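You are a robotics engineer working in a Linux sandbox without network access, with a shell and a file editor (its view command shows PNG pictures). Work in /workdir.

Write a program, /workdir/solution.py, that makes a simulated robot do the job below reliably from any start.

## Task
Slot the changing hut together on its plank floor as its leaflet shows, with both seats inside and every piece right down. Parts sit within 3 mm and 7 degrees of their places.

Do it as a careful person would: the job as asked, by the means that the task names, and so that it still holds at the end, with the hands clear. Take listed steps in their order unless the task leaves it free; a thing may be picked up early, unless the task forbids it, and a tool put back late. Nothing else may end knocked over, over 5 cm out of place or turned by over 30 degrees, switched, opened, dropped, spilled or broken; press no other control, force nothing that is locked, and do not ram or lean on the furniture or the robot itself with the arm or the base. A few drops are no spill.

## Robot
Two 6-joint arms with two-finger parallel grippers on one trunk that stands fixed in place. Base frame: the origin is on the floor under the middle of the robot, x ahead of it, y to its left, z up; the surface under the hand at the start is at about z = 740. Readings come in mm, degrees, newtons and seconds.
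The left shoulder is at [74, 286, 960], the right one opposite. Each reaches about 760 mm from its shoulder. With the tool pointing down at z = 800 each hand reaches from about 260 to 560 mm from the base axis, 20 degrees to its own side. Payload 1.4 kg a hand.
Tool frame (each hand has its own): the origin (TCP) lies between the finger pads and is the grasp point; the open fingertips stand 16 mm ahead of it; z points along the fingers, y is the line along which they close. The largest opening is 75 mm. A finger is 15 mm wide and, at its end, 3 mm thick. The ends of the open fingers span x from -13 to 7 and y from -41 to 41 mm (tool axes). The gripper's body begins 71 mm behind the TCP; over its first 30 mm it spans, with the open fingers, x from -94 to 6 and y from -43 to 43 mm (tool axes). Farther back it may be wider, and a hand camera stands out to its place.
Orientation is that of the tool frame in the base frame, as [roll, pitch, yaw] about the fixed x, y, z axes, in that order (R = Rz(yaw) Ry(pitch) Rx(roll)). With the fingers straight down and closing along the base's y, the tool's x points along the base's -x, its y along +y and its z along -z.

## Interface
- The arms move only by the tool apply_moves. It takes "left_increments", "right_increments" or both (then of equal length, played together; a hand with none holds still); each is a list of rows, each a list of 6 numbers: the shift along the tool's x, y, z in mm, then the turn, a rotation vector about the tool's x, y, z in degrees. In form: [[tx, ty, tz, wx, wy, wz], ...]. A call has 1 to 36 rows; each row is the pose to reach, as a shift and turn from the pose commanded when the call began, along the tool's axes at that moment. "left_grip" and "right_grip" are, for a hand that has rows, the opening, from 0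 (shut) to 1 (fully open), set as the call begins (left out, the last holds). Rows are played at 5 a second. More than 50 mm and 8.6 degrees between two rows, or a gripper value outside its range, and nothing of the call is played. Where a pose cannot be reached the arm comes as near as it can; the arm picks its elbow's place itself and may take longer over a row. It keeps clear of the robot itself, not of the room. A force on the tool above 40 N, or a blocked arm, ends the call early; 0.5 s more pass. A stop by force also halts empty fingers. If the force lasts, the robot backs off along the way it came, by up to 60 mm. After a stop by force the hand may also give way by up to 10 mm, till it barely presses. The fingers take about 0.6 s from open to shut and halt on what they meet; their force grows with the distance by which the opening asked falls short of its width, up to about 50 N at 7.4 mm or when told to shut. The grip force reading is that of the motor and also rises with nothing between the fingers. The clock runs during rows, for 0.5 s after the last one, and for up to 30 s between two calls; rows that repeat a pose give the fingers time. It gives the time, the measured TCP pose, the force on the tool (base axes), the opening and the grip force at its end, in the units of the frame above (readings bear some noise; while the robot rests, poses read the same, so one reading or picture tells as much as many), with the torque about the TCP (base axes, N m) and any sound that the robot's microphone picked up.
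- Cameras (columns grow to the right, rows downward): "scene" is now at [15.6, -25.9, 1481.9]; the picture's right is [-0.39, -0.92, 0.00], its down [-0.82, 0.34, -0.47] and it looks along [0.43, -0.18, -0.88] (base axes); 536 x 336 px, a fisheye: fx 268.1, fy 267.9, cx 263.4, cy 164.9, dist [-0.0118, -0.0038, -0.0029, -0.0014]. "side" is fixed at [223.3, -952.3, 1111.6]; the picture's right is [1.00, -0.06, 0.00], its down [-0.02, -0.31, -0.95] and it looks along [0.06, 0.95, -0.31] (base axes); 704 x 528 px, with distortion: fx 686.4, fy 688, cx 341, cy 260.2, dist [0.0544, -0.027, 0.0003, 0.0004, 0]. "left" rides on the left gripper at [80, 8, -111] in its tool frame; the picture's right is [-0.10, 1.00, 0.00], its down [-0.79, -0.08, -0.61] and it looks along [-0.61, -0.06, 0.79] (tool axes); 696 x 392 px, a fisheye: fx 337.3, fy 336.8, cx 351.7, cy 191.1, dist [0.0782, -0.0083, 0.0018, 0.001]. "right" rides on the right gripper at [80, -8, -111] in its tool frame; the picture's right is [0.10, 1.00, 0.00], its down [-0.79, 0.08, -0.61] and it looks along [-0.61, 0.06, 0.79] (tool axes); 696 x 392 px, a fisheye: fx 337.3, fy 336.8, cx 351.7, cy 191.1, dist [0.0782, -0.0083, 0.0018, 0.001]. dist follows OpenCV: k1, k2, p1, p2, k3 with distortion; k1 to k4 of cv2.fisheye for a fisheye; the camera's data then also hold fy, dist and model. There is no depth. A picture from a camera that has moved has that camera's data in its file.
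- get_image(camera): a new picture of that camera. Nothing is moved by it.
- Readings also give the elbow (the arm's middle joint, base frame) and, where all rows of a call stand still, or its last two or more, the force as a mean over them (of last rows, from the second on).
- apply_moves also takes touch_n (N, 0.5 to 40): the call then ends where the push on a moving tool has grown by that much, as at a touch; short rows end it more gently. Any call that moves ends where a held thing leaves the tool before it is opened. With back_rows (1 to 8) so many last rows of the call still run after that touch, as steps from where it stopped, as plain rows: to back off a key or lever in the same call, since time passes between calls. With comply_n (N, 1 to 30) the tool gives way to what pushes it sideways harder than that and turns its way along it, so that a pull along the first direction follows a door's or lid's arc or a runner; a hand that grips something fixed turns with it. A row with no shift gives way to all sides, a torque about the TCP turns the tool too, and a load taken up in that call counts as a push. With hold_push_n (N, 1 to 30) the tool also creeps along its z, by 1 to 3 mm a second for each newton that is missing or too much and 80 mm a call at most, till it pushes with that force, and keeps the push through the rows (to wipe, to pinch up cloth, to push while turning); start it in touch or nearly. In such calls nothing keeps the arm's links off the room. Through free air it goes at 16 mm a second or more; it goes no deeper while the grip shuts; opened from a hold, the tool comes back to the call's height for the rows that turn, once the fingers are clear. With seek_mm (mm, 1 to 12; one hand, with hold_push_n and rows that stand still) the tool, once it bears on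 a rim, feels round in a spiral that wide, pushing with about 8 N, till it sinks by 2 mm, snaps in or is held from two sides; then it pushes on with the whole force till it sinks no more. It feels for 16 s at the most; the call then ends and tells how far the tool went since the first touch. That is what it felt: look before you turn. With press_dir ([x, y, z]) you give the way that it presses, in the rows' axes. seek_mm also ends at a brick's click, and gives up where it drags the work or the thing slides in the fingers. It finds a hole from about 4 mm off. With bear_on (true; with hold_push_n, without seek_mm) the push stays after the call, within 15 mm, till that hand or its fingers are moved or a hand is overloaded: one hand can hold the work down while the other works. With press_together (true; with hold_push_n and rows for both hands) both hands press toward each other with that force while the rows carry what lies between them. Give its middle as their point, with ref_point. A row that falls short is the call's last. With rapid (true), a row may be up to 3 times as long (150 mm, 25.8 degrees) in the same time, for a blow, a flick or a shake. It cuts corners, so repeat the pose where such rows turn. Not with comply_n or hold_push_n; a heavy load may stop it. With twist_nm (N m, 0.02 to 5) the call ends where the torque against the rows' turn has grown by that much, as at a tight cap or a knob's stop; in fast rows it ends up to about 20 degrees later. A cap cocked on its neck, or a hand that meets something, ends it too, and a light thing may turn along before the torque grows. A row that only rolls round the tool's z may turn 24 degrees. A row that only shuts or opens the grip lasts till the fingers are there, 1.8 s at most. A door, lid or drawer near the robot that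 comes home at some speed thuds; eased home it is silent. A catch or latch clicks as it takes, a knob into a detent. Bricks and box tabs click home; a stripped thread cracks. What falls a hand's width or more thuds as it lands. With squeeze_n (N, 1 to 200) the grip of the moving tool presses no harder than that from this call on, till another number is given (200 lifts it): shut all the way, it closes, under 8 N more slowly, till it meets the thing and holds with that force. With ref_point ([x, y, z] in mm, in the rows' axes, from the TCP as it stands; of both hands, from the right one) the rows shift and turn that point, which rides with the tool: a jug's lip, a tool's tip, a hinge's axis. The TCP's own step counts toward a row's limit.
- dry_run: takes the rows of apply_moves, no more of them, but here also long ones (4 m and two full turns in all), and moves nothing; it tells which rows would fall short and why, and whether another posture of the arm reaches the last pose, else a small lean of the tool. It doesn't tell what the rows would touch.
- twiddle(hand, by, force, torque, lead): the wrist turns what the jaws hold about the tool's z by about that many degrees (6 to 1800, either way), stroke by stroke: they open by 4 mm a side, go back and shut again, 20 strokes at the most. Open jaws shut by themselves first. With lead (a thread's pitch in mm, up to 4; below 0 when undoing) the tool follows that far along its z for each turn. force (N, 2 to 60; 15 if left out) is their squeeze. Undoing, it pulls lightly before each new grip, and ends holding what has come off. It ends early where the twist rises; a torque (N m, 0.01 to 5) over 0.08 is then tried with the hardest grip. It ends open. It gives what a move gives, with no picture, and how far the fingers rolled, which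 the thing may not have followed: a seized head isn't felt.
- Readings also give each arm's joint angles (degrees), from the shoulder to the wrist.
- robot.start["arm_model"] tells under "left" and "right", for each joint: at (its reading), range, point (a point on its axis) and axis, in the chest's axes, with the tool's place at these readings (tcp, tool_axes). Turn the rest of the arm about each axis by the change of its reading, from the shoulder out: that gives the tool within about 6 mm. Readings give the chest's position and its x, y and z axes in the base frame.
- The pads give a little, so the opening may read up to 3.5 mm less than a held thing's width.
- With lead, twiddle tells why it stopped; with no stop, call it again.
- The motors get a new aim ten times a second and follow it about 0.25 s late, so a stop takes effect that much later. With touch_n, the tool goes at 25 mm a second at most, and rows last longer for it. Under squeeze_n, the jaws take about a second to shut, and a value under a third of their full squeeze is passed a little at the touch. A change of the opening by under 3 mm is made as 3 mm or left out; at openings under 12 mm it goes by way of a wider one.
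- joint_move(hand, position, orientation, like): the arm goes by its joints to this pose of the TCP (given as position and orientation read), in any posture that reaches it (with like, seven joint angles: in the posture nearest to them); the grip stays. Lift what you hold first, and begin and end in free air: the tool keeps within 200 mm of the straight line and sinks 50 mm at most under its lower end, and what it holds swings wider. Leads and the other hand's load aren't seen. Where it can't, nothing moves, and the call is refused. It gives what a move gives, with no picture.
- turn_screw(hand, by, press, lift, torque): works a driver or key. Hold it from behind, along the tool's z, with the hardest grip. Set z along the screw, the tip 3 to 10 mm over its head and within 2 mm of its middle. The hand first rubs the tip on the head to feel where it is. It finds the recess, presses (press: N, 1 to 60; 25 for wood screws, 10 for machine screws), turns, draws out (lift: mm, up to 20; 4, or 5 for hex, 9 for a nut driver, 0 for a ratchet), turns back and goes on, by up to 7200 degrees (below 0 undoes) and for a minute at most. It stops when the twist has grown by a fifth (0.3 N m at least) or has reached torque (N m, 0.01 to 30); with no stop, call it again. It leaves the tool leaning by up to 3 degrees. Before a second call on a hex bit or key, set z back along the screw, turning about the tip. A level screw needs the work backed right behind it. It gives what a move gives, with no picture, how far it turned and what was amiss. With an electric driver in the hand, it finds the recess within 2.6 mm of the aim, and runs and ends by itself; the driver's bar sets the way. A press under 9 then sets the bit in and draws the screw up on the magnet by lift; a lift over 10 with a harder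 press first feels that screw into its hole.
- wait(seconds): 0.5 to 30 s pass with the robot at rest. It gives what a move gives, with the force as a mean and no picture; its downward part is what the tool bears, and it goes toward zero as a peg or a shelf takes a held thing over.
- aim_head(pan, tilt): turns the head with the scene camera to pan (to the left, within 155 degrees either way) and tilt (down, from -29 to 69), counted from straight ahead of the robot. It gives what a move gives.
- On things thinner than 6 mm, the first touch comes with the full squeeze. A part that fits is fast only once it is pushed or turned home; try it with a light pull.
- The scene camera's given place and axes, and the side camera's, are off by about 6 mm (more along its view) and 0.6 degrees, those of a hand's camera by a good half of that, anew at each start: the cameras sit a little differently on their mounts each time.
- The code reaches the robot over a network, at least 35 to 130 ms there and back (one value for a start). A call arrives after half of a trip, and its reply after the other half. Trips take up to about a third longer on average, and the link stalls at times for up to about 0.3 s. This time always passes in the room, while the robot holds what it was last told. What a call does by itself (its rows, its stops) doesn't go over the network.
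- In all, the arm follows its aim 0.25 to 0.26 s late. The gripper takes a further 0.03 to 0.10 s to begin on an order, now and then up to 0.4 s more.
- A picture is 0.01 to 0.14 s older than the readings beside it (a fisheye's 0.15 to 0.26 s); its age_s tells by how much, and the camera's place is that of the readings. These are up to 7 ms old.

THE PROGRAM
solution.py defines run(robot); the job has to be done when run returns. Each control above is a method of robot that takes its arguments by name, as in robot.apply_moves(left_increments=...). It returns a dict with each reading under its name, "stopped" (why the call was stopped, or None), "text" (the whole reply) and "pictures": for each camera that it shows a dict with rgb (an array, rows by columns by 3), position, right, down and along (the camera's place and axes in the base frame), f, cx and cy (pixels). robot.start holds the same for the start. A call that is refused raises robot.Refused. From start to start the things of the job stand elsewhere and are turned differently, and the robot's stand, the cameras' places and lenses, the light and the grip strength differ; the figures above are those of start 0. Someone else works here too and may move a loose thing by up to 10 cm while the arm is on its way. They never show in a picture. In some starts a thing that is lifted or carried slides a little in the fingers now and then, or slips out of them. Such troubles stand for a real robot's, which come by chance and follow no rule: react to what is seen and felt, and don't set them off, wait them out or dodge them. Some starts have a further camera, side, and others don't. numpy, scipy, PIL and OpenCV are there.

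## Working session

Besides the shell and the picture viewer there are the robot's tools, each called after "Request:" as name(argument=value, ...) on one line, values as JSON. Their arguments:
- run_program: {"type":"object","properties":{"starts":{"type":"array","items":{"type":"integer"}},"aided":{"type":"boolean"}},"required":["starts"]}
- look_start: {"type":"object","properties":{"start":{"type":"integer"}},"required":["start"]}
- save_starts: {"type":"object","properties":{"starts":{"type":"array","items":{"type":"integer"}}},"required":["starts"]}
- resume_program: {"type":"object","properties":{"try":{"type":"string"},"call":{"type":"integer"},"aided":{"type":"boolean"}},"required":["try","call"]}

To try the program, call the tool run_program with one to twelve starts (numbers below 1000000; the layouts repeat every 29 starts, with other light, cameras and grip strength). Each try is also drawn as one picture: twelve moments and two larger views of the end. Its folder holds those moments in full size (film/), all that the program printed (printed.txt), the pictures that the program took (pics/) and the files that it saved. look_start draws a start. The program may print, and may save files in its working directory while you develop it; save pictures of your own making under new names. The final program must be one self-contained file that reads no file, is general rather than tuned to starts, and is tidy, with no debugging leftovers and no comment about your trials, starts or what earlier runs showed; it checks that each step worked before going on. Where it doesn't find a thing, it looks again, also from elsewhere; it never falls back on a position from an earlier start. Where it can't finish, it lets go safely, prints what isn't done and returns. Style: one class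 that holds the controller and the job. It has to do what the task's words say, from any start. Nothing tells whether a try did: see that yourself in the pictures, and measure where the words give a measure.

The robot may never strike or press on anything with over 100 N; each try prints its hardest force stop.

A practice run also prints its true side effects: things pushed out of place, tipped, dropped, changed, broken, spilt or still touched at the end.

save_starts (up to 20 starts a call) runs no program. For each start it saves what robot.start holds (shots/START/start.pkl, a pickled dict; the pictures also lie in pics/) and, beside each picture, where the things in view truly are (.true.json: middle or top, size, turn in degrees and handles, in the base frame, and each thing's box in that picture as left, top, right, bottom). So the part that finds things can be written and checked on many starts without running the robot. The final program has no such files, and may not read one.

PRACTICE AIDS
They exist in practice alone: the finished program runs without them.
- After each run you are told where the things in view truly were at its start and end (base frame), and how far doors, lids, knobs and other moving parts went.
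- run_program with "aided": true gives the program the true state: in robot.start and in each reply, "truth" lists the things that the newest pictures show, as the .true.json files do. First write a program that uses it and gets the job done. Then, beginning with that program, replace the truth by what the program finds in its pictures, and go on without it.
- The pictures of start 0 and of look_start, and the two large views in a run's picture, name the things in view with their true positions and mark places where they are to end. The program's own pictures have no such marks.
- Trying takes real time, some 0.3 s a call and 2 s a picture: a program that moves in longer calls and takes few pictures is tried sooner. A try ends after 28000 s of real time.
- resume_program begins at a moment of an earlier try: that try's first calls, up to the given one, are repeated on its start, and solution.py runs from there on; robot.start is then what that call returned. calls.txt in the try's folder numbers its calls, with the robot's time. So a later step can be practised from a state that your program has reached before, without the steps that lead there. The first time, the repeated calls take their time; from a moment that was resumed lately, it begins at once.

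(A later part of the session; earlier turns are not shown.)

View /tmp/m.png

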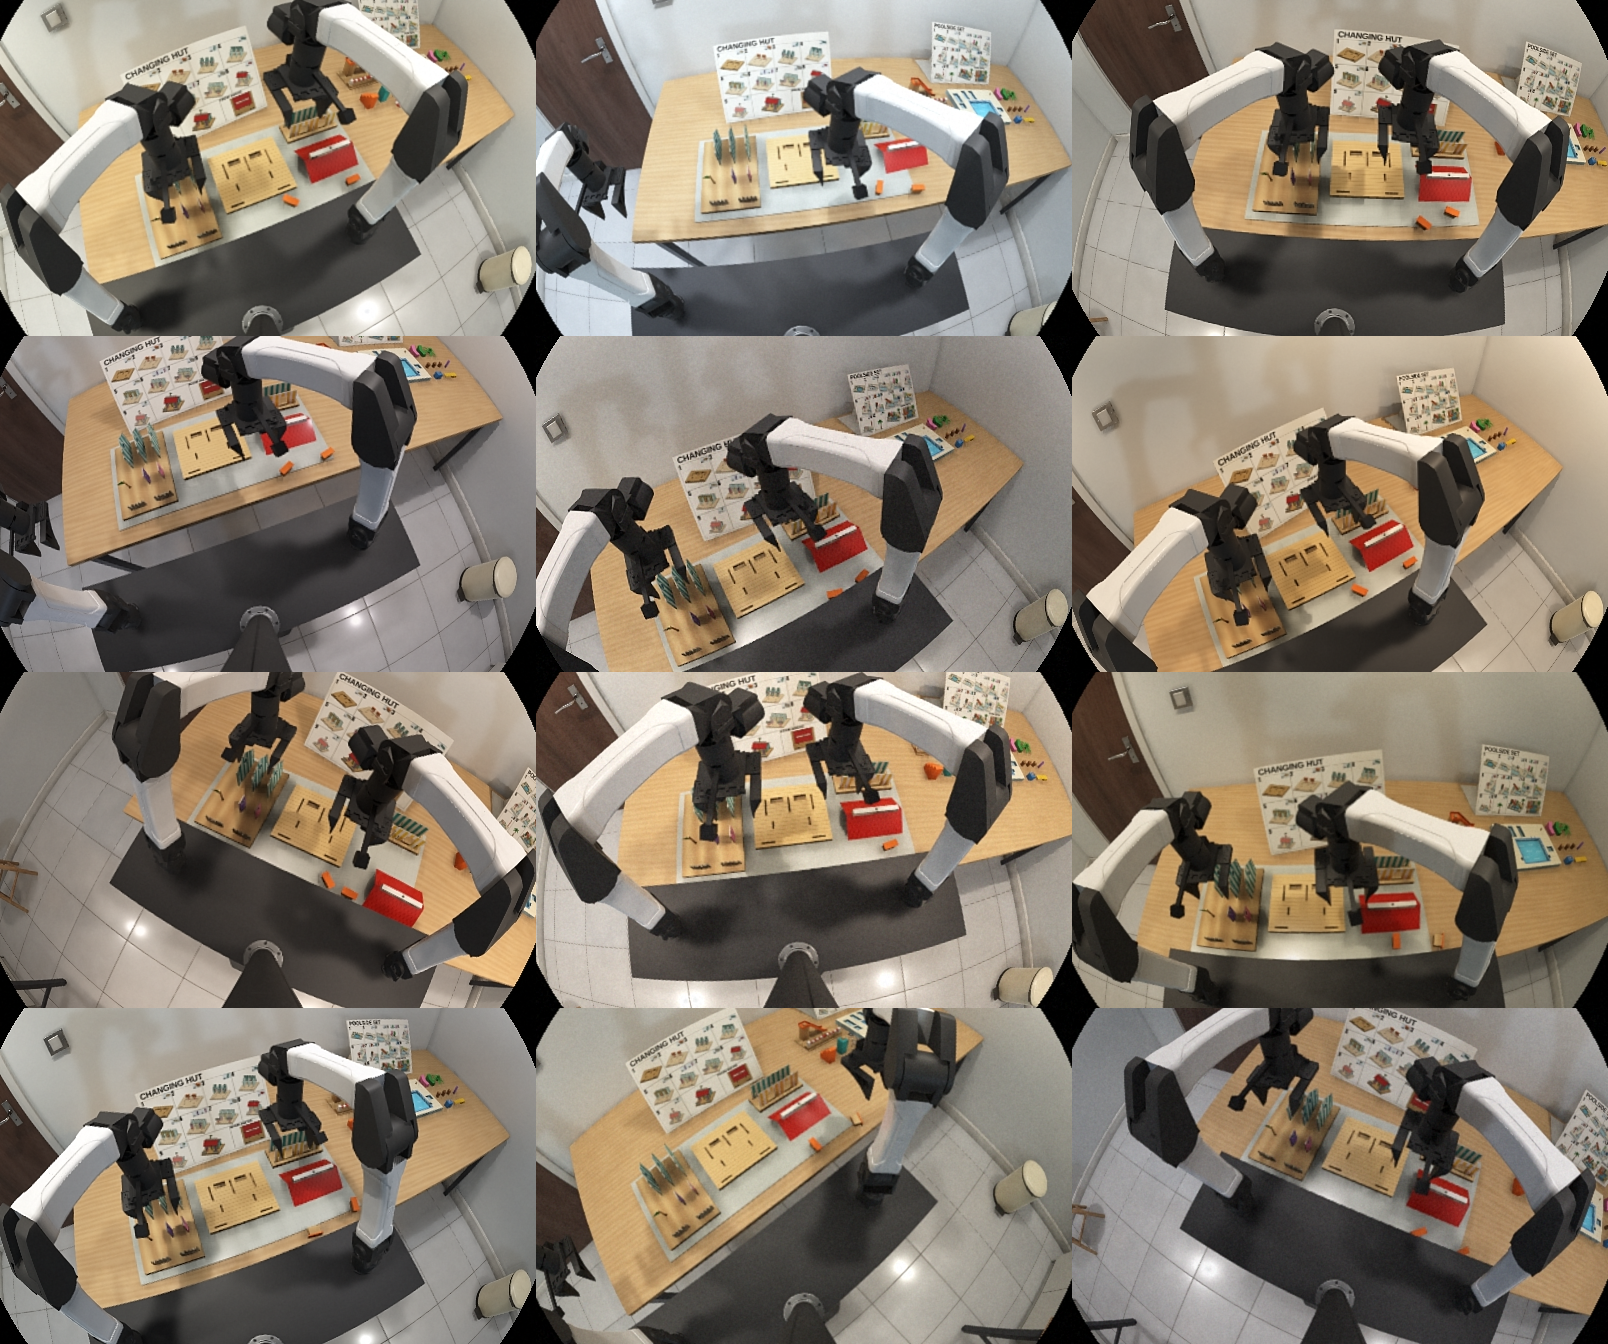

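```bash
cd /workdir && python3 -c "
import json,glob,pickle,numpy as np
for s in range(29):
    th={}
    for f in glob.glob('shots/%d/pics/*.true.json'%s):
        for t in json.load(open(f))['things']:
            th[(t['name'],tuple(t['centre']))]=t
    d=pickle.load(open('shots/%d/start.pkl'%s,'rb'))
    g=sorted([t['centre'] for t in th.values() if t['name']=='striped gable'])
    fl=[t for t in th.values() if t['name']=='plank floor']
    fl=fl[0] if fl else dict(centre=[g[0][0]-60,g[0][1]-170,754],yaw='?')
    print('--',s,len(d['pictures']),'floor',fl['centre'],fl['yaw'],'L',d['left_position'],'R',d['right_position'])
    o=[]
    for k in sorted(th):
        t=th[k]
        if t['name'] in('cabin roof','cabin seat') or 'leaf' in t['name']:
            o.append('%s%s y%.0f t%.0f %s'%(t['name'].split()[-1],[int(v) for v in t['centre']],t['yaw'],t['tilt'],[int(v) for v in t['foot_top_z']] if t['name']=='cabin seat' else ''))
    print('   ',' | '.join(o))
    sig=[(t['name'],tuple(np.array(t['centre'])-fl['centre']),t['yaw']) for k,t in sorted(th.items()) if t['name'] not in('cabin roof','cabin seat') and 'leaf' not in t['name']]
    if s==0: ref=set(sig)
    print('      diff',set(sig)-ref)
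"
```

```text
-- 0 4 floor [360.0, -130.0, 754.0] -90.0 L [268.0, 50.3, 965.0] R [307.6, -247.5, 1030.6]
    roof[322, -375, 776] y-90 t0  | seat[215, -405, 760] y-90 t0 [746, 775] | seat[229, -201, 760] y-138 t0 [746, 775] | leaflet[660, -63, 873] y-83 t0 
      diff set()
-- 1 4 floor [510.0, -80.0, 754.0] -90.0 L [275.5, 443.3, 960.4] R [301.2, -140.1, 963.0]
    roof[483, -439, 776] y-86 t0  | seat[334, -439, 760] y-97 t0 [746, 775] | seat[359, -307, 760] y157 t0 [746, 775]
      diff set()
-- 2 4 floor [410.0, -80.0, 754.0] -90.0 L [318.1, 96.4, 964.5] R [307.5, -127.8, 985.3]
    roof[372, -325, 776] y-90 t0  | seat[234, -241, 760] y50 t0 [746, 775] | seat[267, -335, 760] y66 t0 [746, 775] | leaflet[713, -168, 873] y-93 t0 
      diff set()
-- 3 4 floor [510.0, -30.0, 754.0] -90.0 L [256.0, 467.9, 961.2] R [309.0, -121.0, 964.1]
    roof[472, -275, 776] y-90 t0  | seat[336, -223, 760] y-64 t0 [746, 775] | seat[343, -365, 760] y106 t0 [746, 775]
      diff set()
-- 4 4 floor [360.0, -80.0, 754.0] -90.0 L [310.5, 117.5, 1000.8] R [288.0, -167.1, 994.1]
    roof[331, -340, 776] y-94 t0  | seat[190, -244, 760] y71 t0 [746, 775] | seat[192, -341, 760] y103 t0 [746, 775] | leaflet[635, -192, 873] y-96 t0 
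      diff set()
-- 5 4 floor [360.0, -130.0, 754.0] -90.0 L [270.1, 38.8, 965.0] R [326.3, -220.5, 963.0]
    roof[322, -375, 776] y-90 t0  | seat[215, -405, 760] y-90 t0 [746, 775] | seat[219, -224, 760] y-148 t0 [746, 775] | leaflet[667, -202, 873] y-79 t0 
      diff set()
-- 6 4 floor [360.0, 20.0, 754.0] -90.0 L [336.2, 208.4, 962.8] R [265.0, -58.0, 962.6]
    roof[247, -283, 776] y-92 t0  | seat[203, -140, 760] y-94 t0 [746, 775] | seat[212, -70, 760] y52 t0 [746, 775] | leaflet[683, -52, 873] y-102 t0 
      diff set()
-- 7 4 floor [360.0, -30.0, 754.0] -90.0 L [255.4, 90.2, 1007.7] R [299.9, -141.1, 963.5]
    roof[322, -275, 776] y-90 t0  | seat[168, -404, 754] y-85 t0 [740, 769] | seat[222, -304, 760] y101 t0 [746, 775] | leaflet[675, 30, 873] y-79 t0 
      diff set()
-- 8 4 floor [360.0, 70.0, 754.0] -90.0 L [281.8, 277.5, 963.2] R [268.7, -32.1, 963.3]
    roof[322, -175, 776] y-90 t0  | seat[216, -314, 749] y-14 t85 [738, 760] | seat[223, -181, 760] y177 t0 [746, 775] | leaflet[678, 13, 873] y-78 t0 
      diff set()
-- 9 4 floor [410.0, -80.0, 754.0] -90.0 L [310.9, 113.3, 964.1] R [367.4, -242.5, 963.2]
    roof[372, -325, 776] y-90 t0  | seat[213, -257, 749] y82 t85 [738, 760] | seat[235, -408, 760] y-16 t0 [746, 775] | leaflet[676, -84, 873] y-87 t0 
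      diff set()
-- 10 4 floor [460.0, -130.0, 754] ? L [289.4, 417.5, 959.4] R [224.0, -500.6, 962.4]
    roof[422, -375, 776] y-90 t0  | seat[284, -507, 749] y157 t85 [738, 760] | seat[292, -330, 760] y178 t0 [746, 775]
      diff {('tower staircase', (np.float64(115.0), np.float64(-520.0), np.float64(21.0)), -90.0)}
-- 11 4 floor [360.0, 70.0, 754.0] -90.0 L [277.1, 282.2, 997.6] R [266.5, -39.7, 964.3]
    roof[322, -175, 776] y-90 t0  | seat[187, -288, 760] y129 t0 [746, 775] | seat[194, -144, 760] y-51 t0 [746, 775] | leaflet[679, 92, 873] y-97 t0 
      diff set()
-- 12 4 floor [460.0, -30.0, 754.0] -90.0 L [260.5, 464.9, 960.4] R [312.7, -111.1, 963.6]
    roof[422, -275, 776] y-90 t0  | seat[311, -274, 760] y98 t0 [746, 775] | seat[316, -347, 760] y-156 t0 [746, 775]
      diff set()
-- 13 4 floor [510.0, -30.0, 754.0] -90.0 L [350.0, 184.2, 962.8] R [310.9, -114.4, 963.3]
    roof[472, -275, 776] y-90 t0  | seat[365, -305, 760] y-90 t0 [746, 775] | seat[369, -163, 760] y146 t0 [746, 775]
      diff set()
-- 14 4 floor [460.0, 70.0, 754.0] -90.0 L [289.0, 271.6, 962.8] R [267.7, -47.1, 963.1]
    roof[422, -175, 776] y-90 t0  | seat[298, -286, 760] y143 t0 [746, 775] | seat[324, -97, 760] y-84 t0 [746, 775]
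      diff set()
-- 15 4 floor [360.0, 20.0, 754.0] -90.0 L [300.3, 256.3, 1008.5] R [268.4, -50.5, 1003.4]
    roof[322, -225, 776] y-90 t0  | seat[190, -243, 760] y16 t0 [746, 775] | seat[216, -116, 760] y113 t0 [746, 775] | leaflet[630, -30, 873] y-85 t0 
      diff set()
-- 16 4 floor [360.0, 20.0, 754.0] -90.0 L [280.0, 182.7, 997.9] R [268.9, -18.9, 963.4]
    roof[322, -225, 776] y-90 t0  | seat[213, -41, 760] y43 t0 [746, 775] | seat[215, -232, 760] y134 t0 [746, 775] | leaflet[640, 16, 873] y-89 t0 
      diff set()
-- 17 4 floor [360.0, -80.0, 754.0] -90.0 L [313.5, 115.0, 991.1] R [338.5, -200.8, 963.1]
    roof[322, -325, 776] y-90 t0  | seat[209, -211, 760] y146 t0 [746, 775] | seat[224, -415, 760] y0 t0 [746, 775] | leaflet[647, 18, 873] y-97 t0 
      diff set()
-- 18 4 floor [510.0, -30.0, 754] ? L [256.0, 471.7, 1013.8] R [267.9, -452.9, 961.6]
    roof[472, -275, 776] y-90 t0  | seat[358, -176, 760] y-100 t0 [746, 775] | seat[361, -369, 760] y-127 t0 [746, 775]
      diff {('slide tower', (np.float64(115.0), np.float64(-600.0), np.float64(27.0)), -90.0), ('tower staircase', (np.float64(115.0), np.float64(-520.0), np.float64(21.0)), -90.0), ('striped lifebuoy', (np.float64(65.0), np.float64(-665.0), np.float64(-8.0)), -90.0)}
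-- 19 4 floor [460.0, -30.0, 754.0] -90.0 L [255.7, 473.7, 999.9] R [314.0, -104.5, 964.0]
    roof[422, -275, 776] y-90 t0  | seat[294, -274, 760] y167 t0 [746, 775] | seat[308, -171, 760] y-119 t0 [746, 775]
      diff set()
-- 20 4 floor [460.0, -80.0, 754.0] -90.0 L [277.8, 443.7, 1011.0] R [329.8, -214.8, 989.1]
    roof[422, -325, 776] y-90 t0  | seat[311, -287, 760] y20 t0 [746, 775] | seat[316, -386, 760] y-58 t0 [746, 775]
      diff set()
-- 21 4 floor [460.0, -30.0, 754.0] -90.0 L [345.8, 190.0, 963.2] R [317.4, -94.8, 963.8]
    roof[422, -275, 776] y-90 t0  | seat[294, -306, 760] y46 t0 [746, 775] | seat[298, -112, 760] y-47 t0 [746, 775]
      diff set()
-- 22 4 floor [460.0, -80.0, 754.0] -90.0 L [301.2, 146.0, 964.4] R [284.6, -171.4, 1026.0]
    roof[422, -325, 776] y-90 t0  | seat[290, -184, 760] y104 t0 [746, 775] | seat[303, -300, 760] y-122 t0 [746, 775]
      diff set()
-- 23 4 floor [360.0, 70.0, 754.0] -90.0 L [294.9, 346.7, 962.7] R [269.3, -5.5, 964.2]
    roof[322, -175, 776] y-90 t0  | seat[186, -125, 760] y134 t0 [746, 775] | seat[212, -47, 760] y28 t0 [746, 775] | leaflet[664, 53, 873] y-99 t0 
      diff set()
-- 24 4 floor [410.0, -80.0, 754.0] -90.0 L [315.4, 100.7, 964.1] R [303.0, -139.9, 963.3]
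    roof[372, -325, 776] y-90 t0  | seat[245, -198, 760] y-46 t0 [746, 775] | seat[272, -374, 760] y76 t0 [746, 775] | leaflet[706, -82, 873] y-87 t0 
      diff set()
-- 25 4 floor [410.0, -30.0, 754.0] -90.0 L [308.7, 125.3, 963.8] R [318.7, -94.8, 963.8]
    roof[372, -275, 776] y-90 t0  | seat[266, -336, 760] y-91 t0 [746, 775] | seat[287, -145, 760] y93 t0 [746, 775] | leaflet[714, 39, 873] y-98 t0 
      diff set()
-- 26 4 floor [410.0, -30.0, 754.0] -90.0 L [293.3, 161.4, 987.3] R [304.6, -133.5, 963.4]
    roof[372, -275, 776] y-90 t0  | seat[241, -255, 760] y41 t0 [746, 775] | seat[319, -408, 749] y164 t85 [738, 760]
      diff set()
-- 27 4 floor [410.0, -30.0, 754.0] -90.0 L [336.2, 207.7, 963.1] R [267.2, -69.3, 997.7]
    roof[372, -275, 776] y-90 t0  | seat[244, -183, 760] y12 t0 [746, 775] | seat[250, -364, 760] y25 t0 [746, 775]
      diff set()
-- 28 4 floor [360.0, -80.0, 754.0] -90.0 L [265.1, 53.0, 966.0] R [330.0, -214.1, 991.1]
    roof[322, -325, 776] y-90 t0  | seat[202, -409, 760] y92 t0 [746, 775] | seat[226, -289, 760] y94 t0 [746, 775] | leaflet[672, 35, 873] y-89 t0 
      diff set()
```

```bash
mkdir -p /workdir/dev && cd /workdir && cat > dev/base0.py <<'EOF'
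import time, pickle, math
import numpy as np, cv2
from scipy.spatial.transform import Rotation as Rot
np.set_printoptions(precision=2,suppress=True,linewidth=160)
def T_(R=None,p=None):
    T=np.eye(4)
    if R is not None: T[:3,:3]=R
    if p is not None: T[:3,3]=p
    return T
def rv(v): return Rot.from_rotvec(np.radians(v)).as_matrix()
def vr(R): return np.degrees(Rot.from_matrix(R).as_rotvec())
def pose(r,h): return T_(Rot.from_euler('xyz',r[h+'_orientation'],degrees=True).as_matrix(),r[h+'_position'])
DOWN=np.diag([-1.,1,-1])
def tool(p,yaw=0,pitch=0,roll=0):
    return T_(rv([0,0,yaw])@rv([0,-pitch,0])@rv([roll,0,0])@DOWN,p)
class Bot:
    def __init__(s,robot):
        s.r=robot; s.last=robot.start
        s.cmd={h:pose(robot.start,h) for h in('left','right')}
        s.log=[]
    def rows(s,h,T,step=30,ang=6,hold=0):
        D=np.linalg.inv(s.cmd[h])@T
        t=D[:3,3]; w=vr(D[:3,:3])
        n=max(1,int(np.ceil(max(np.linalg.norm(t)/step,np.linalg.norm(w)/ang))))
        return [list(map(float,np.r_[t,w]*min(1,(i+1)/n))) for i in range(n+hold)]
    def move(s,h,T,step=30,ang=6,hold=1,grip=None,**k):
        a={h+'_increments':s.rows(h,T,step,ang,hold)}
        if grip is not None: a[h+'_grip']=grip
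        r=s.r.apply_moves(**a,**k)
        s.cmd[h]=T.copy(); s.last=r
        if r['stopped']: print('STOP',r['stopped'])
        s.log.append(dict(kind='move',h=h,cmd=T.copy(),r={k:v for k,v in r.items() if k!='pictures'}))
        return r
    def pic(s,c,tag=''):
        r=s.r.get_image(camera=c)
        p=dict(r['pictures'][c])
        s.log.append(dict(kind='pic',cam=c,tag=tag,pic=p,r={k:v for k,v in r.items() if k!='pictures'},last={k:v for k,v in s.last.items() if k!='pictures'}))
        return p
    def save(s): pickle.dump(s.log,open('log.pkl','wb'))
EOF
cat > dev/e1.py <<'EOF'
def run(robot):
    b=Bot(robot)
    print([m for m in dir(robot) if not m.startswith('_')])
    t=time.time()
    r=b.move('left',tool([250,350,1000]))
    print(time.time()-t,r['text'],r.keys(),list(r['pictures']))
    t=time.time()
    r=robot.get_image(camera='scene'); print(time.time()-t,r['text'],r.keys())
    for z,x in((1020,600),(950,560),(880,515)):
        ys=(-200,-110,-20,70)
        for y in ys if z!=950 else ys[::-1]:
            xx=x-0.12*(y+63)
            T=tool([xx-25,y,z+10],yaw=7,pitch=40)
            r=b.move('right',T)
            print(T[:3,3],r['right_position'],r['right_orientation'],r['right_joint angles'])
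            b.pic('right')
    b.move('right',tool([400,-130,1000]))
    b.save()
EOF
cat dev/base0.py dev/e1.py > solution.py
```

```text
(no output)
```

Request:
run_program(starts=[0], aided=true)

```text
start 0: the program ran to its end; ended at 26 s after 27 calls; force stops 0; side effects: none; picture: runs/003_start0/film.png
truly, at the start (base frame, mm): cabin seat middle [229.0, -201.0, 760.0], turned -138.0 degrees; cabin seat middle [215.0, -405.0, 760.0], turned -90.0 degrees; striped gable middle [420.0, 40.0, 809.0], turned 0.0 degrees; striped gable middle [420.0, 90.0, 809.0], turned 0.0 degrees; striped gable middle [420.0, 140.0, 809.0], turned 0.0 degrees; plain cabin wall middle [475.0, -375.0, 787.0], turned -90.0 degrees; doorway wall middle [428.0, -375.0, 787.0], turned -90.0 degrees; pink cabin door middle [305.0, 40.0, 783.0], turned 0.0 degrees; purple cabin door middle [305.0, 90.0, 783.0], turned 0.0 degrees; picket fence middle [225.0, 50.0, 772.0], turned -90.0 degrees; picket fence middle [225.0, 140.0, 772.0], turned -90.0 degrees; cabin roof middle [322.0, -375.0, 776.0], turned -90.0 degrees; pennant flag middle [305.0, 175.0, 779.0], turned 90.0 degrees; hut work board middle [340.0, -130.0, 750.0], turned -90.0 degrees; plank floor middle [360.0, -130.0, 754.0], turned -90.0 degrees; changing hut leaflet middle [660.0, -63.0, 873.0], turned -83.0 degrees
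truly, at the end (base frame, mm): cabin seat middle [229.0, -201.0, 760.0], turned -138.0 degrees; cabin seat middle [215.0, -405.0, 760.0], turned -90.0 degrees; striped gable middle [420.0, 40.0, 809.0], turned 0.0 degrees; striped gable middle [420.0, 90.0, 809.0], turned 0.0 degrees; striped gable middle [420.0, 140.0, 809.0], turned 0.0 degrees; plain cabin wall middle [475.0, -375.0, 787.0], turned -90.0 degrees; doorway wall middle [428.0, -375.0, 787.0], turned -90.0 degrees; pink cabin door middle [305.0, 40.0, 783.0], turned 0.0 degrees; purple cabin door middle [305.0, 90.0, 783.0], turned 0.0 degrees; picket fence middle [225.0, 50.0, 772.0], turned -90.0 degrees; picket fence middle [225.0, 140.0, 772.0], turned -90.0 degrees; cabin roof middle [322.0, -375.0, 776.0], turned -90.0 degrees; pennant flag middle [305.0, 175.0, 779.0], turned 90.0 degrees; plank floor middle [360.0, -130.0, 754.0], turned -90.0 degrees; hut work board middle [340.0, -130.0, 750.0], turned -90.0 degrees; changing hut leaflet middle [660.0, -63.0, 873.0], turned -83.0 degrees
.1
left_joint angles: [-12.5, -7.2, 0.0, 107.3, 80.4, 90.4, -11.8]
left_elbow: [46.9, 297.1, 1221.9]
right_position: [307.6, -247.5, 1030.6]
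right_orientation: [179.6, 0.1, -179.6]
right_wrist_force: [-1.0, -0.2, -0.3]
right_wrist_torque: [-0.03, 0.0, 0.0]
right_finger_gap: 75.0
right_grip_force: 0.0
right_joint angles: [10.0, 6.1, 0.0, 86.6, 87.1, 89.6, 9.6]
right_elbow: [106.9, -292.1, 1223.0]
left joints allow a turn about the tool's z of: [110.0, -140.0]
chest position: [0.0, -0.1, 960.0]
chest axes: [[1.0, 0.0, 0.0], [0.0, 1.0, 0.0], [0.0, 0.0, 1.0]]
head pan, tilt: [-22.8, 62.2] dict_keys(['stopped', 'text', 'time', 'left_position', 'left_orientation', 'left_wrist_force', 'left_wrist_torque', 'left_finger_gap', 'left_grip_force', 'left_joint angles', 'left_elbow', 'right_position', 'right_orientation', 'right_wrist_force', 'right_wrist_torque', 'right_finger_gap', 'right_grip_force', 'right_joint angles', 'right_elbow', "left joints allow a turn about the tool's z of", 'chest position', 'chest axes', 'head pan, tilt', 'truth', 'pictures']) []
0.6845459938049316 taken dict_keys(['stopped', 'text', 'taken', 'truth', 'pictures'])
[ 591.44 -200.   1030.  ] [582.9, -201.3, 1031.9] [179.0, 39.0, -174.0] [11.1, 35.5, 0.0, 51.8, 53.8, 92.3, 4.0]
[ 580.64 -110.   1030.  ] [579.7, -110.6, 1037.1] [179.2, 41.0, -172.4] [21.7, 41.6, 0.0, 41.2, 56.9, 98.5, 10.7]
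[ 569.84  -20.   1030.  ] [575.3, -52.1, 1047.3] [178.0, 43.0, -173.0] [28.1, 54.3, 0.0, 15.6, 68.4, 102.3, 15.6]
[ 559.04   70.   1030.  ] [568.8, -54.1, 1025.8] [179.9, 39.3, -172.1] [28.3, 55.8, 0.0, 16.2, 70.5, 102.6, 16.0]
[519.04  70.   960.  ] [530.0, -56.1, 939.5] [-178.8, 36.9, -171.4] [30.4, 36.3, 0.0, 70.4, 38.8, 104.0, 17.8]
[529.84 -20.   960.  ] [543.9, -140.4, 948.2] [-179.6, 38.6, -173.7] [20.3, 28.5, 0.0, 81.6, 32.2, 99.1, 11.0]
[ 540.64 -110.    960.  ] [555.2, -230.4, 947.0] [-179.9, 38.4, -174.0] [8.3, 25.9, 0.0, 85.8, 29.9, 91.5, 1.8]
[ 551.44 -200.    960.  ] [563.1, -323.0, 951.7] [179.9, 39.6, -174.1] [-4.1, 26.0, 0.0, 85.1, 29.8, 83.6, -7.7]
[ 506.44 -200.    890.  ] [517.2, -322.0, 876.6] [179.4, 37.8, -174.0] [-4.5, 22.3, 0.0, 107.4, 13.0, 83.0, -8.4]
[ 495.64 -110.    890.  ] [508.4, -230.3, 879.8] [179.6, 38.6, -172.0] [8.8, 20.5, 0.0, 109.7, 11.2, 90.1, 0.6]
[484.84 -20.   890.  ] [498.2, -139.1, 892.0] [179.2, 41.0, -172.2] [22.2, 21.0, 0.0, 107.1, 11.7, 98.6, 11.0]
[474.04  70.   890.  ] [487.5, -49.9, 892.7] [178.9, 40.9, -172.5] [33.9, 27.7, 0.0, 96.5, 17.5, 105.9, 20.4]
```

```bash
cd /workdir/runs/003_start0 && ls . pics film | head -70; head -c 900 printed.txt; cat calls.txt | head -12; python3 -c "
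import pickle
L=pickle.load(open('log.pkl','rb'))
for e in L:
    if e['kind']=='move':
        t=e['r']['text'].split('\n')
        print([x for x in t if not x.startswith(('left','right_','chest','head'))])
"
```

```text
.:
calls.txt
film
film.png
log.pkl
pics
printed.txt
solution.py

film:
00_0s.png
01_0s.png
02_3s.png
03_3s.png
04_9s.png
05_9s.png
06_15s.png
07_15s.png
08_21s.png
09_21s.png
10_26s.png
11_26s.png

pics:
000_left.json
000_left.png
000_right.json
000_right.png
000_scene.json
000_scene.png
000_side.json
000_side.png
002_scene.json
002_scene.png
004_right.json
004_right.png
006_right.json
006_right.png
009_right.json
009_right.png
011_right.json
011_right.png
013_right.json
013_right.png
015_right.json
015_right.png
018_right.json
018_right.png
020_right.json
020_right.png
022_right.json
022_right.png
024_right.json
024_right.png
027_right.json
027_right.png
029_right.json
029_right.png
['Refused', 'start']
1.4702892303466797 time: 3.0
left_position: [246.6, 351.5, 998.2]
left_orientation: [179.7, -0.6, -179.3]
left_wrist_force: [-3.4, -1.2, -3.6]
left_wrist_torque: [0.02, -0.09, 0.05]
left_finger_gap: 75.0
left_grip_force: 0.1
left_joint angles: [-12.5, -7.2, 0.0, 107.3, 80.4, 90.4, -11.8]
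left_elbow: [46.9, 297.1, 1221.9]
right_position: [307.6, -247.5, 1030.6]
right_orientation: [179.6, 0.1, -179.6]
right_wrist_force: [-1.0, -0.2, -0.3]
right_wrist_torque: [-0.03, 0.0, 0.0]
right_finger_gap: 75.0
right_grip_force: 0.0
right_joint angles: [10.0, 6.1, 0.0, 86.6, 87.1, 89.6, 9.6]
right_elbow: [106.9, -292.1, 1223.0]
left joints allow a turn about the tool's z of: [110.0, -140.0]
chest position: [0.0, -0.1, 960.0]
chest axes: [[1.0, 0.0, 0.0], [0.0, 1.0, 0.0], [0.0, 0.0, 1.0]]
head pan, tilt: [-22.8, 62.2] dict_keys(['stopped', 'text', 'time', 'left_position', 'left_orie1 3.0 s apply_moves
2 3.1 s get_image
3 5.9 s apply_moves
4 6.0 s get_image
5 7.6 s apply_moves
6 7.7 s get_image
7 8.9 s apply_moves
8 9.0 s get_image
9 9.8 s apply_moves
10 9.9 s get_image
11 11.3 s apply_moves
12 11.4 s get_image
['time: 3.0']
['time: 5.9', "right joints allow a turn about the tool's z of: [110.0, -120.0]"]
['time: 7.6', "right joints allow a turn about the tool's z of: [100.0, -130.0]"]
['time: 8.9', "right hand out of reach, approached as far as the arm can: row 3 (row 3: the arm can't take that pose from this posture; short by 12.0 mm and 0.0 degrees)", "right joints allow a turn about the tool's z of: [100.0, 0.0]"]
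['time: 9.8', "right hand out of reach, approached as far as the arm can: row 1 (row 1: the arm can't take that pose from this posture; short by 19.0 mm and 0.0 degrees)", "right joints allow a turn about the tool's z of: [100.0, 0.0]"]
['time: 11.3', "right joints allow a turn about the tool's z of: [100.0, -140.0]"]
['time: 13.0', "right joints allow a turn about the tool's z of: [110.0, -130.0]"]
['time: 14.7', "right joints allow a turn about the tool's z of: [120.0, -120.0]"]
['time: 16.4', "right joints allow a turn about the tool's z of: [130.0, -110.0]"]
['time: 17.9', "right joints allow a turn about the tool's z of: [130.0, -110.0]"]
['time: 19.6', "right joints allow a turn about the tool's z of: [120.0, -120.0]"]
['time: 21.3', "right joints allow a turn about the tool's z of: [110.0, -130.0]"]
['time: 23.0', "right joints allow a turn about the tool's z of: [90.0, -140.0]"]
['time: 25.5', "right joints allow a turn about the tool's z of: [110.0, -130.0]"]
```

```bash
cd /workdir/runs/003_start0 && python3 -c "
import cv2,numpy as np,glob
f=sorted(glob.glob('pics/*right.png'))[1:]
ims=[cv2.imread(x)[::-1,::-1][130:] for x in f]
cv2.imwrite('/tmp/m.png',np.vstack([np.hstack(ims[i*2:i*2+2]) for i in range(6)]))
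"
```

```text
(no output)
```

View /tmp/m.png

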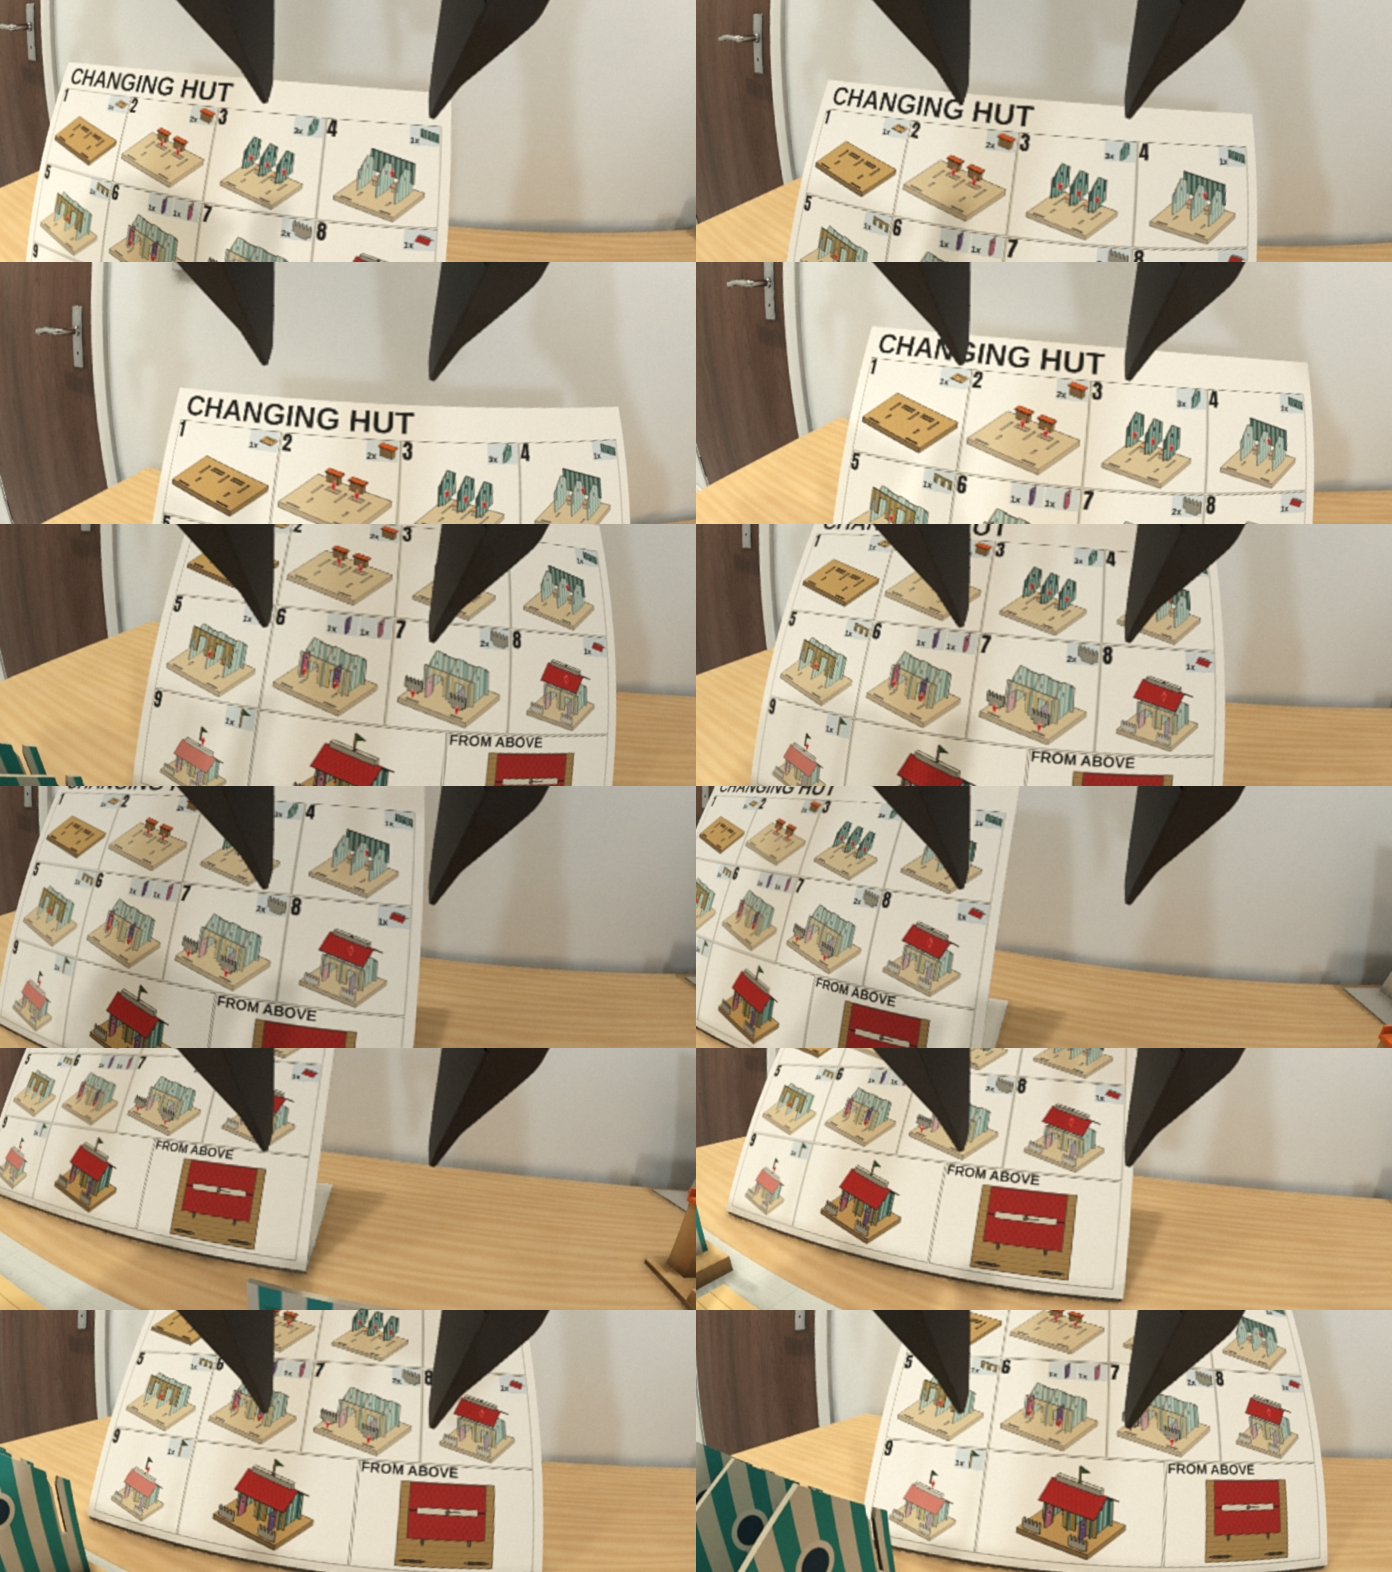

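```bash
cd /workdir && cat >> dev/base0.py <<'EOF'
J=[0,1,3,4,5,6]
def axrot(a,deg):
    return cv2.Rodrigues(np.asarray(a,float)*math.radians(deg))[0]
class Kin:
    def __init__(s,start,h):
        m=start['arm_model'][h]
        s.q0=np.array(m['at'])[J]; s.rng=np.array(m['range'])[J]
        c=np.array(start['chest position'])
        s.pt=np.array(m['point'])[J]+c; s.ax=np.array(m['axis'])[J]; s.ax/=np.linalg.norm(s.ax,axis=1)[:,None]
        R=np.array(m['tool_axes']).T; u,_,v=np.linalg.svd(R)
        s.T0=T_(u@v,np.array(m['tcp'])+c)
    def fk(s,q,jac=False):
        T=np.eye(4); A=[];P=[]
        for a,p,d in zip(s.ax,s.pt,np.asarray(q)-s.q0):
            A.append(T[:3,:3]@a);P.append(T[:3,:3]@p+T[:3,3])
            R=axrot(a,d); T=T@T_(R,p-R@p)
        T=T@s.T0
        if not jac: return T
        A=np.array(A);P=np.array(P)
        return T,np.vstack([np.cross(A,T[:3,3]-P).T*np.pi/180,A.T]),A,P
    def ik(s,T,q=None):
        q=np.array(s.q0 if q is None else q,float)
        for i in range(60):
            C,Jm,_,_=s.fk(q,True)
            e=np.r_[T[:3,3]-C[:3,3],vr(T[:3,:3]@C[:3,:3].T)]
            if np.abs(e).max()<1e-3: break
            d=np.linalg.solve(Jm.T@Jm+1e-3*np.eye(6),Jm.T@e)
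            q=np.clip(q+d*min(1,15/np.abs(d).max()),s.rng[:,0],s.rng[:,1])
        return q,np.abs(e).max()
EOF
cat > /tmp/t.py <<'EOF'
exec(open('/workdir/dev/base0.py').read())
st=pickle.load(open('/workdir/shots/0/start.pkl','rb'))
L=pickle.load(open('/workdir/runs/003_start0/log.pkl','rb'))
K={h:Kin(st,h) for h in('left','right')}
for e in L:
    if e['kind']=='move':
        h=e['h'];r=e['r']
        T=K[h].fk(np.array(r[h+'_joint angles'])[J]); P=pose(r,h)
        print(T[:3,3]-P[:3,3],vr(T[:3,:3]@P[:3,:3].T),K[h].ik(e['cmd']))
for s in range(4):
    st=pickle.load(open('/workdir/shots/%d/start.pkl'%s,'rb'))
    for h in('left','right'):
        k=Kin(st,h);T,_,A,P=k.fk([0,0,90,90,90,0],True);print(h,T[:3,3],vr(T[:3,:3]@DOWN),P.ravel())
for s in range(8):
    st=pickle.load(open('/workdir/shots/%d/start.pkl'%s,'rb'))
    for h in('left','right'):
        p=st['pictures'][h]
        C=T_(np.array([p['right'],p['down'],p['along']]).T,p['position'])
        X=np.linalg.inv(pose(st,h))@C
        print(s,h,X[:3,3],vr(X[:3,:3]),p['f'],p['fy'],p['cx'],p['cy'],p['dist']*100,p['rgb'].shape)
    p=st['pictures']['scene'];print('    ',p['f'],p['fy'],p['cx'],p['cy'],p['dist']*100,p['rgb'].shape,p['model'])
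EOF
python3 /tmp/t.py
```

```text
[0.06 0.14 0.01] [-0.01 -0.02 -0.  ] (array([-12.09,  -7.02, 106.63,  80.38,  90.  , -12.09]), np.float64(1.2918995521868776e-06))
[-0.21  0.07 -0.1 ] [-0.06  0.05 -0.08] (array([11.24, 36.83, 50.54, 52.7 , 92.73,  3.25]), np.float64(0.00015246903449512236))
[ 0.11 -0.41 -0.23] [-0.07 -0.04 -0.05] (array([22.02, 43.46, 39.01, 58.5 , 99.59, 11.62]), np.float64(8.818020332331536e-05))
[-0.17 -0.02  0.65] [ 0.03 -0.11  0.02] (array([ 31.82,  51.35,  26.57,  62.84, 105.6 ,  19.12]), np.float64(7.594764005415641))
[0.03 0.2  0.05] [-0.    0.04  0.08] (array([ 40.29,  65.71,   2.  ,  72.56, 110.47,  25.46]), np.float64(26.01847825008781))
[-0.12  0.14 -0.08] [0.   0.02 0.04] (array([ 43.07,  61.62,  20.9 ,  63.34, 112.24,  29.17]), np.float64(0.0008837634548277025))
[-0.29 -0.02 -0.03] [-0.04 -0.02  0.02] (array([ 34.33,  38.57,  63.22,  41.5 , 107.16,  21.6 ]), np.float64(1.1861722590811438e-05))
[-0.09 -0.47 -0.04] [ 0.02 -0.02  0.02] (array([ 23.95,  29.11,  78.57,  33.57, 100.8 ,  13.14]), np.float64(1.134420170542463e-05))
[-0.11 -0.43 -0.4 ] [-0.01  0.06 -0.06] (array([12.28, 24.72, 85.25, 30.15, 93.4 ,  4.05]), np.float64(1.4876333134756795e-05))
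[ 0.18 -0.15  0.07] [-0.04 -0.06  0.04] (array([ 13.71,  19.6 , 109.04,  11.55,  94.31,   5.15]), np.float64(2.86211285576187e-05))
[ 0.06 -0.2  -0.16] [-0.02  0.    0.02] (array([ 26.53,  23.95, 102.55,  15.16, 102.41,  15.2 ]), np.float64(1.412808374569079e-05))
[-0.36 -0.23 -0.51] [ 0.02  0.06 -0.04] (array([ 37.6 ,  32.31,  89.32,  22.52, 109.1 ,  24.37]), np.float64(5.952423244288844e-06))
[-0.04 -0.1   0.46] [ 0.01 -0.08  0.04] (array([ 46.62,  45.24,  67.19,  34.69, 114.2 ,  32.38]), np.float64(1.4119721694616045e-05))
[ 0.2  -0.49 -0.35] [-0.01  0.04 -0.  ] (array([23.89, 36.6 , 51.29, 88.  , 90.  , 23.9 ]), np.float64(15.875787096912575))
left [ 280.98  299.86 1043.71] [-0.    0.01 -0.  ] [  60.    299.9   919.1    79.94  299.88  960.     80.04  299.84 1224.06  324.94  299.89 1284.04  364.55  299.91 1209.98  325.    299.91 1174.74]
right [ 281.   -300.1  1043.67] [0. 0. 0.] [  60.   -300.1   919.1    80.01 -300.08  960.     79.99 -300.06 1223.99  325.04 -300.04 1283.97  364.49 -300.04 1210.03  324.99 -300.14 1174.67]
left [ 280.99  300.03 1043.85] [ 0.   -0.01  0.  ] [  60.    300.    919.3    79.96  299.98  960.2    79.98  299.95 1224.23  324.94  299.99 1284.25  364.53  300.01 1210.2   325.01  299.94 1174.94]
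right [ 281.01 -300.02 1043.88] [-0. -0.  0.] [  60.   -300.    919.3    80.01 -300.    960.2    80.04 -299.96 1224.22  325.03 -299.97 1284.19  364.54 -300.   1210.23  325.03 -299.99 1174.88]
left [ 281.03  300.05 1043.69] [ 0.    0.   -0.01] [  60.    300.    919.1    79.97  299.98  960.     79.98  300.01 1224.04  325.    299.95 1283.98  364.47  300.01 1210.03  325.01  299.95 1174.67]
right [ 281.05 -299.94 1043.74] [ 0.   -0.01 -0.  ] [  60.   -300.    919.1    80.   -300.    960.     80.02 -300.   1224.05  324.98 -299.93 1284.03  364.53 -300.   1210.04  324.99 -300.04 1174.73]
left [ 280.89  299.63 1043.65] [-0.   -0.01  0.  ] [  59.9   299.6   919.     79.9   299.54  959.9    79.87  299.62 1223.86  324.85  299.55 1283.93  364.34  299.67 1209.9   324.86  299.66 1174.62]
right [ 280.89 -300.42 1043.59] [0.   0.01 0.  ] [  59.9  -300.4   919.     79.91 -300.36  959.9    79.94 -300.35 1223.88  324.93 -300.33 1283.89  364.47 -300.36 1209.83  324.92 -300.38 1174.58]
0 left [  81.54    8.29 -111.72] [-28.36 -31.33  91.88] 337.3 336.8 351.7 191.1 [ 7.82 -0.83  0.18  0.1 ] (392, 696, 3)
0 right [  79.77   -7.97 -111.1 ] [-30.58 -27.67  81.21] 337.3 336.8 351.7 191.1 [ 7.82 -0.83  0.18  0.1 ] (392, 696, 3)
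     268.1 267.9 263.4 164.9 [-1.18 -0.38 -0.29 -0.14] (336, 536, 3) fisheye
1 left [  80.86    8.77 -111.82] [-28.32 -31.42  91.71] 337.3 336.8 351.7 191.1 [ 7.82 -0.83  0.18  0.1 ] (392, 696, 3)
1 right [  80.06   -8.04 -111.33] [-30.5  -27.75  81.03] 337.3 336.8 351.7 191.1 [ 7.82 -0.83  0.18  0.1 ] (392, 696, 3)
     268.1 267.9 263.4 164.9 [-1.18 -0.38 -0.29 -0.14] (336, 536, 3) fisheye
2 left [  81.16    7.88 -111.42] [-28.4  -31.45  91.8 ] 337.3 336.8 351.7 191.1 [ 7.82 -0.83  0.18  0.1 ] (392, 696, 3)
2 right [  79.83   -7.98 -111.28] [-30.53 -27.74  81.07] 337.3 336.8 351.7 191.1 [ 7.82 -0.83  0.18  0.1 ] (392, 696, 3)
     268.1 267.9 263.4 164.9 [-1.18 -0.38 -0.29 -0.14] (336, 536, 3) fisheye
3 left [  81.1     7.48 -111.58] [-28.51 -31.39  91.76] 337.3 336.8 351.7 191.1 [ 7.82 -0.83  0.18  0.1 ] (392, 696, 3)
3 right [  80.07   -7.74 -110.95] [-30.64 -27.7   81.11] 337.3 336.8 351.7 191.1 [ 7.82 -0.83  0.18  0.1 ] (392, 696, 3)
     268.1 267.9 263.4 164.9 [-1.18 -0.38 -0.29 -0.14] (336, 536, 3) fisheye
4 left [  81.07    6.79 -111.55] [-28.55 -31.33  91.76] 337.3 336.8 351.7 191.1 [ 7.82 -0.83  0.18  0.1 ] (392, 696, 3)
4 right [  79.76   -7.24 -111.15] [-30.69 -27.67  81.04] 337.3 336.8 351.7 191.1 [ 7.82 -0.83  0.18  0.1 ] (392, 696, 3)
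     268.1 267.9 263.4 164.9 [-1.18 -0.38 -0.29 -0.14] (336, 536, 3) fisheye
5 left [  79.73    7.02 -111.95] [-28.4  -31.24  91.81] 337.3 336.8 351.7 191.1 [ 7.82 -0.83  0.18  0.1 ] (392, 696, 3)
5 right [  80.67   -7.43 -111.33] [-30.61 -27.66  81.09] 337.3 336.8 351.7 191.1 [ 7.82 -0.83  0.18  0.1 ] (392, 696, 3)
     268.1 267.9 263.4 164.9 [-1.18 -0.38 -0.29 -0.14] (336, 536, 3) fisheye
6 left [  80.83    8.9  -111.8 ] [-28.48 -31.28  91.78] 337.3 336.8 351.7 191.1 [ 7.82 -0.83  0.18  0.1 ] (392, 696, 3)
6 right [  79.93   -8.67 -111.5 ] [-30.62 -27.65  81.03] 337.3 336.8 351.7 191.1 [ 7.82 -0.83  0.18  0.1 ] (392, 696, 3)
     268.1 267.9 263.4 164.9 [-1.18 -0.38 -0.29 -0.14] (336, 536, 3) fisheye
7 left [  79.49    8.1  -111.88] [-28.49 -31.43  91.78] 337.3 336.8 351.7 191.1 [ 7.82 -0.83  0.18  0.1 ] (392, 696, 3)
7 right [  81.12   -8.51 -110.96] [-30.58 -27.77  81.13] 337.3 336.8 351.7 191.1 [ 7.82 -0.83  0.18  0.1 ] (392, 696, 3)
     268.1 267.9 263.4 164.9 [-1.18 -0.38 -0.29 -0.14] (336, 536, 3) fisheye
```

```bash
cd /workdir && cat >> dev/base0.py <<'EOF'
def view(h,target,dist,yaw=0,pitch=0,roll=0,off=22):
    T=tool([0,0,0],yaw,pitch,roll)
    cam=np.array([80,8 if h=='left' else -8,-111.])
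    d=np.array([-np.sin(np.radians(off)),0,np.cos(np.radians(off))])
    T[:3,3]=np.array(target)-T[:3,:3]@(cam+d*dist)
    return T
EOF
cat > dev/e2.py <<'EOF'
def run(robot):
    b=Bot(robot); K={h:Kin(robot.start,h) for h in('left','right')}
    F=np.array([360,20,762.])
    b.move('left',tool([250,400,980])); b.move('right',tool([250,-400,980]))
    b.pic('scene','all')
    def go(h,tag,t,dist,**k):
        T=view(h,F+t,dist,**k)
        q,e=K[h].ik(T)
        if e>0.01: print('skip',tag,k,T[:3,3],q,e); return
        U=b.cmd[h].copy(); zz=max(U[2,3],T[2,3],905)
        U[2,3]=zz; V=T.copy(); V[2,3]=zz
        if K[h].ik(U)[1]>0.01 or K[h].ik(V)[1]>0.01: print('skip2',tag,k); return
        b.move(h,U,hold=0); b.move(h,V,hold=0); r=b.move(h,T,hold=2)
        if 'out of reach' in r['text']: print('OOR',tag)
        b.pic(h,tag); print(tag,k,T[:3,3],r[h+'_position'])
    h='right'
    go(h,'floor',[0,0,0],260,pitch=-10)
    go(h,'floor',[40,0,0],180,pitch=-12)
    go(h,'floor',[40,-40,0],160,pitch=-12)
    go(h,'floor',[40,40,0],160,pitch=-12)
    go(h,'floor',[-60,-50,0],160,pitch=-15)
    go(h,'floor',[-60,50,0],160,pitch=-15)
    go(h,'floor',[0,0,0],200,pitch=25)
    go(h,'floor',[50,-30,0],165,yaw=80,pitch=0)
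    go(h,'floor',[-40,-30,0],165,yaw=80,pitch=10)
    go(h,'gable',[60,170,45],200,yaw=90,pitch=40)
    go(h,'gable',[60,170,65],170,yaw=80,pitch=40)
    go(h,'door',[-55,170,20],170,yaw=85,pitch=35)
    go(h,'wall',[68,-245,30],210,pitch=35)
    go(h,'wall',[115,-245,30],210,pitch=15)
    go(h,'wall',[90,-245,30],210,pitch=-15)
    go(h,'roof',[-38,-245,20],230,pitch=-15)
    go(h,'roof',[-38,-245,20],230,yaw=80,pitch=30)
    go(h,'seat',[-144,-136,0],170,yaw=30,pitch=10)
    go(h,'seat',[-144,-136,0],170,yaw=90,pitch=25)
    b.move(h,T_(b.cmd[h][:3,:3],b.cmd[h][:3,3]+[0,0,100]));b.move('right',tool([250,-400,980]))
    h='left'
    go(h,'rack',[-20,230,0],270,pitch=-10)
    go(h,'rack',[-90,230,0],180,pitch=-15)
    go(h,'fence',[-135,230,15],170,pitch=15)
    go(h,'flag',[-55,305,20],160,pitch=30)
    go(h,'flag',[-55,305,20],170,yaw=-80,pitch=30)
    go(h,'gable',[60,270,50],200,yaw=-90,pitch=40)
    go(h,'gable',[60,220,50],220,pitch=0)
    b.move(h,T_(b.cmd[h][:3,:3],b.cmd[h][:3,3]+[0,0,40]))
    b.save()
EOF
cat dev/base0.py dev/e2.py > solution.py
```

```text
(no output)
```

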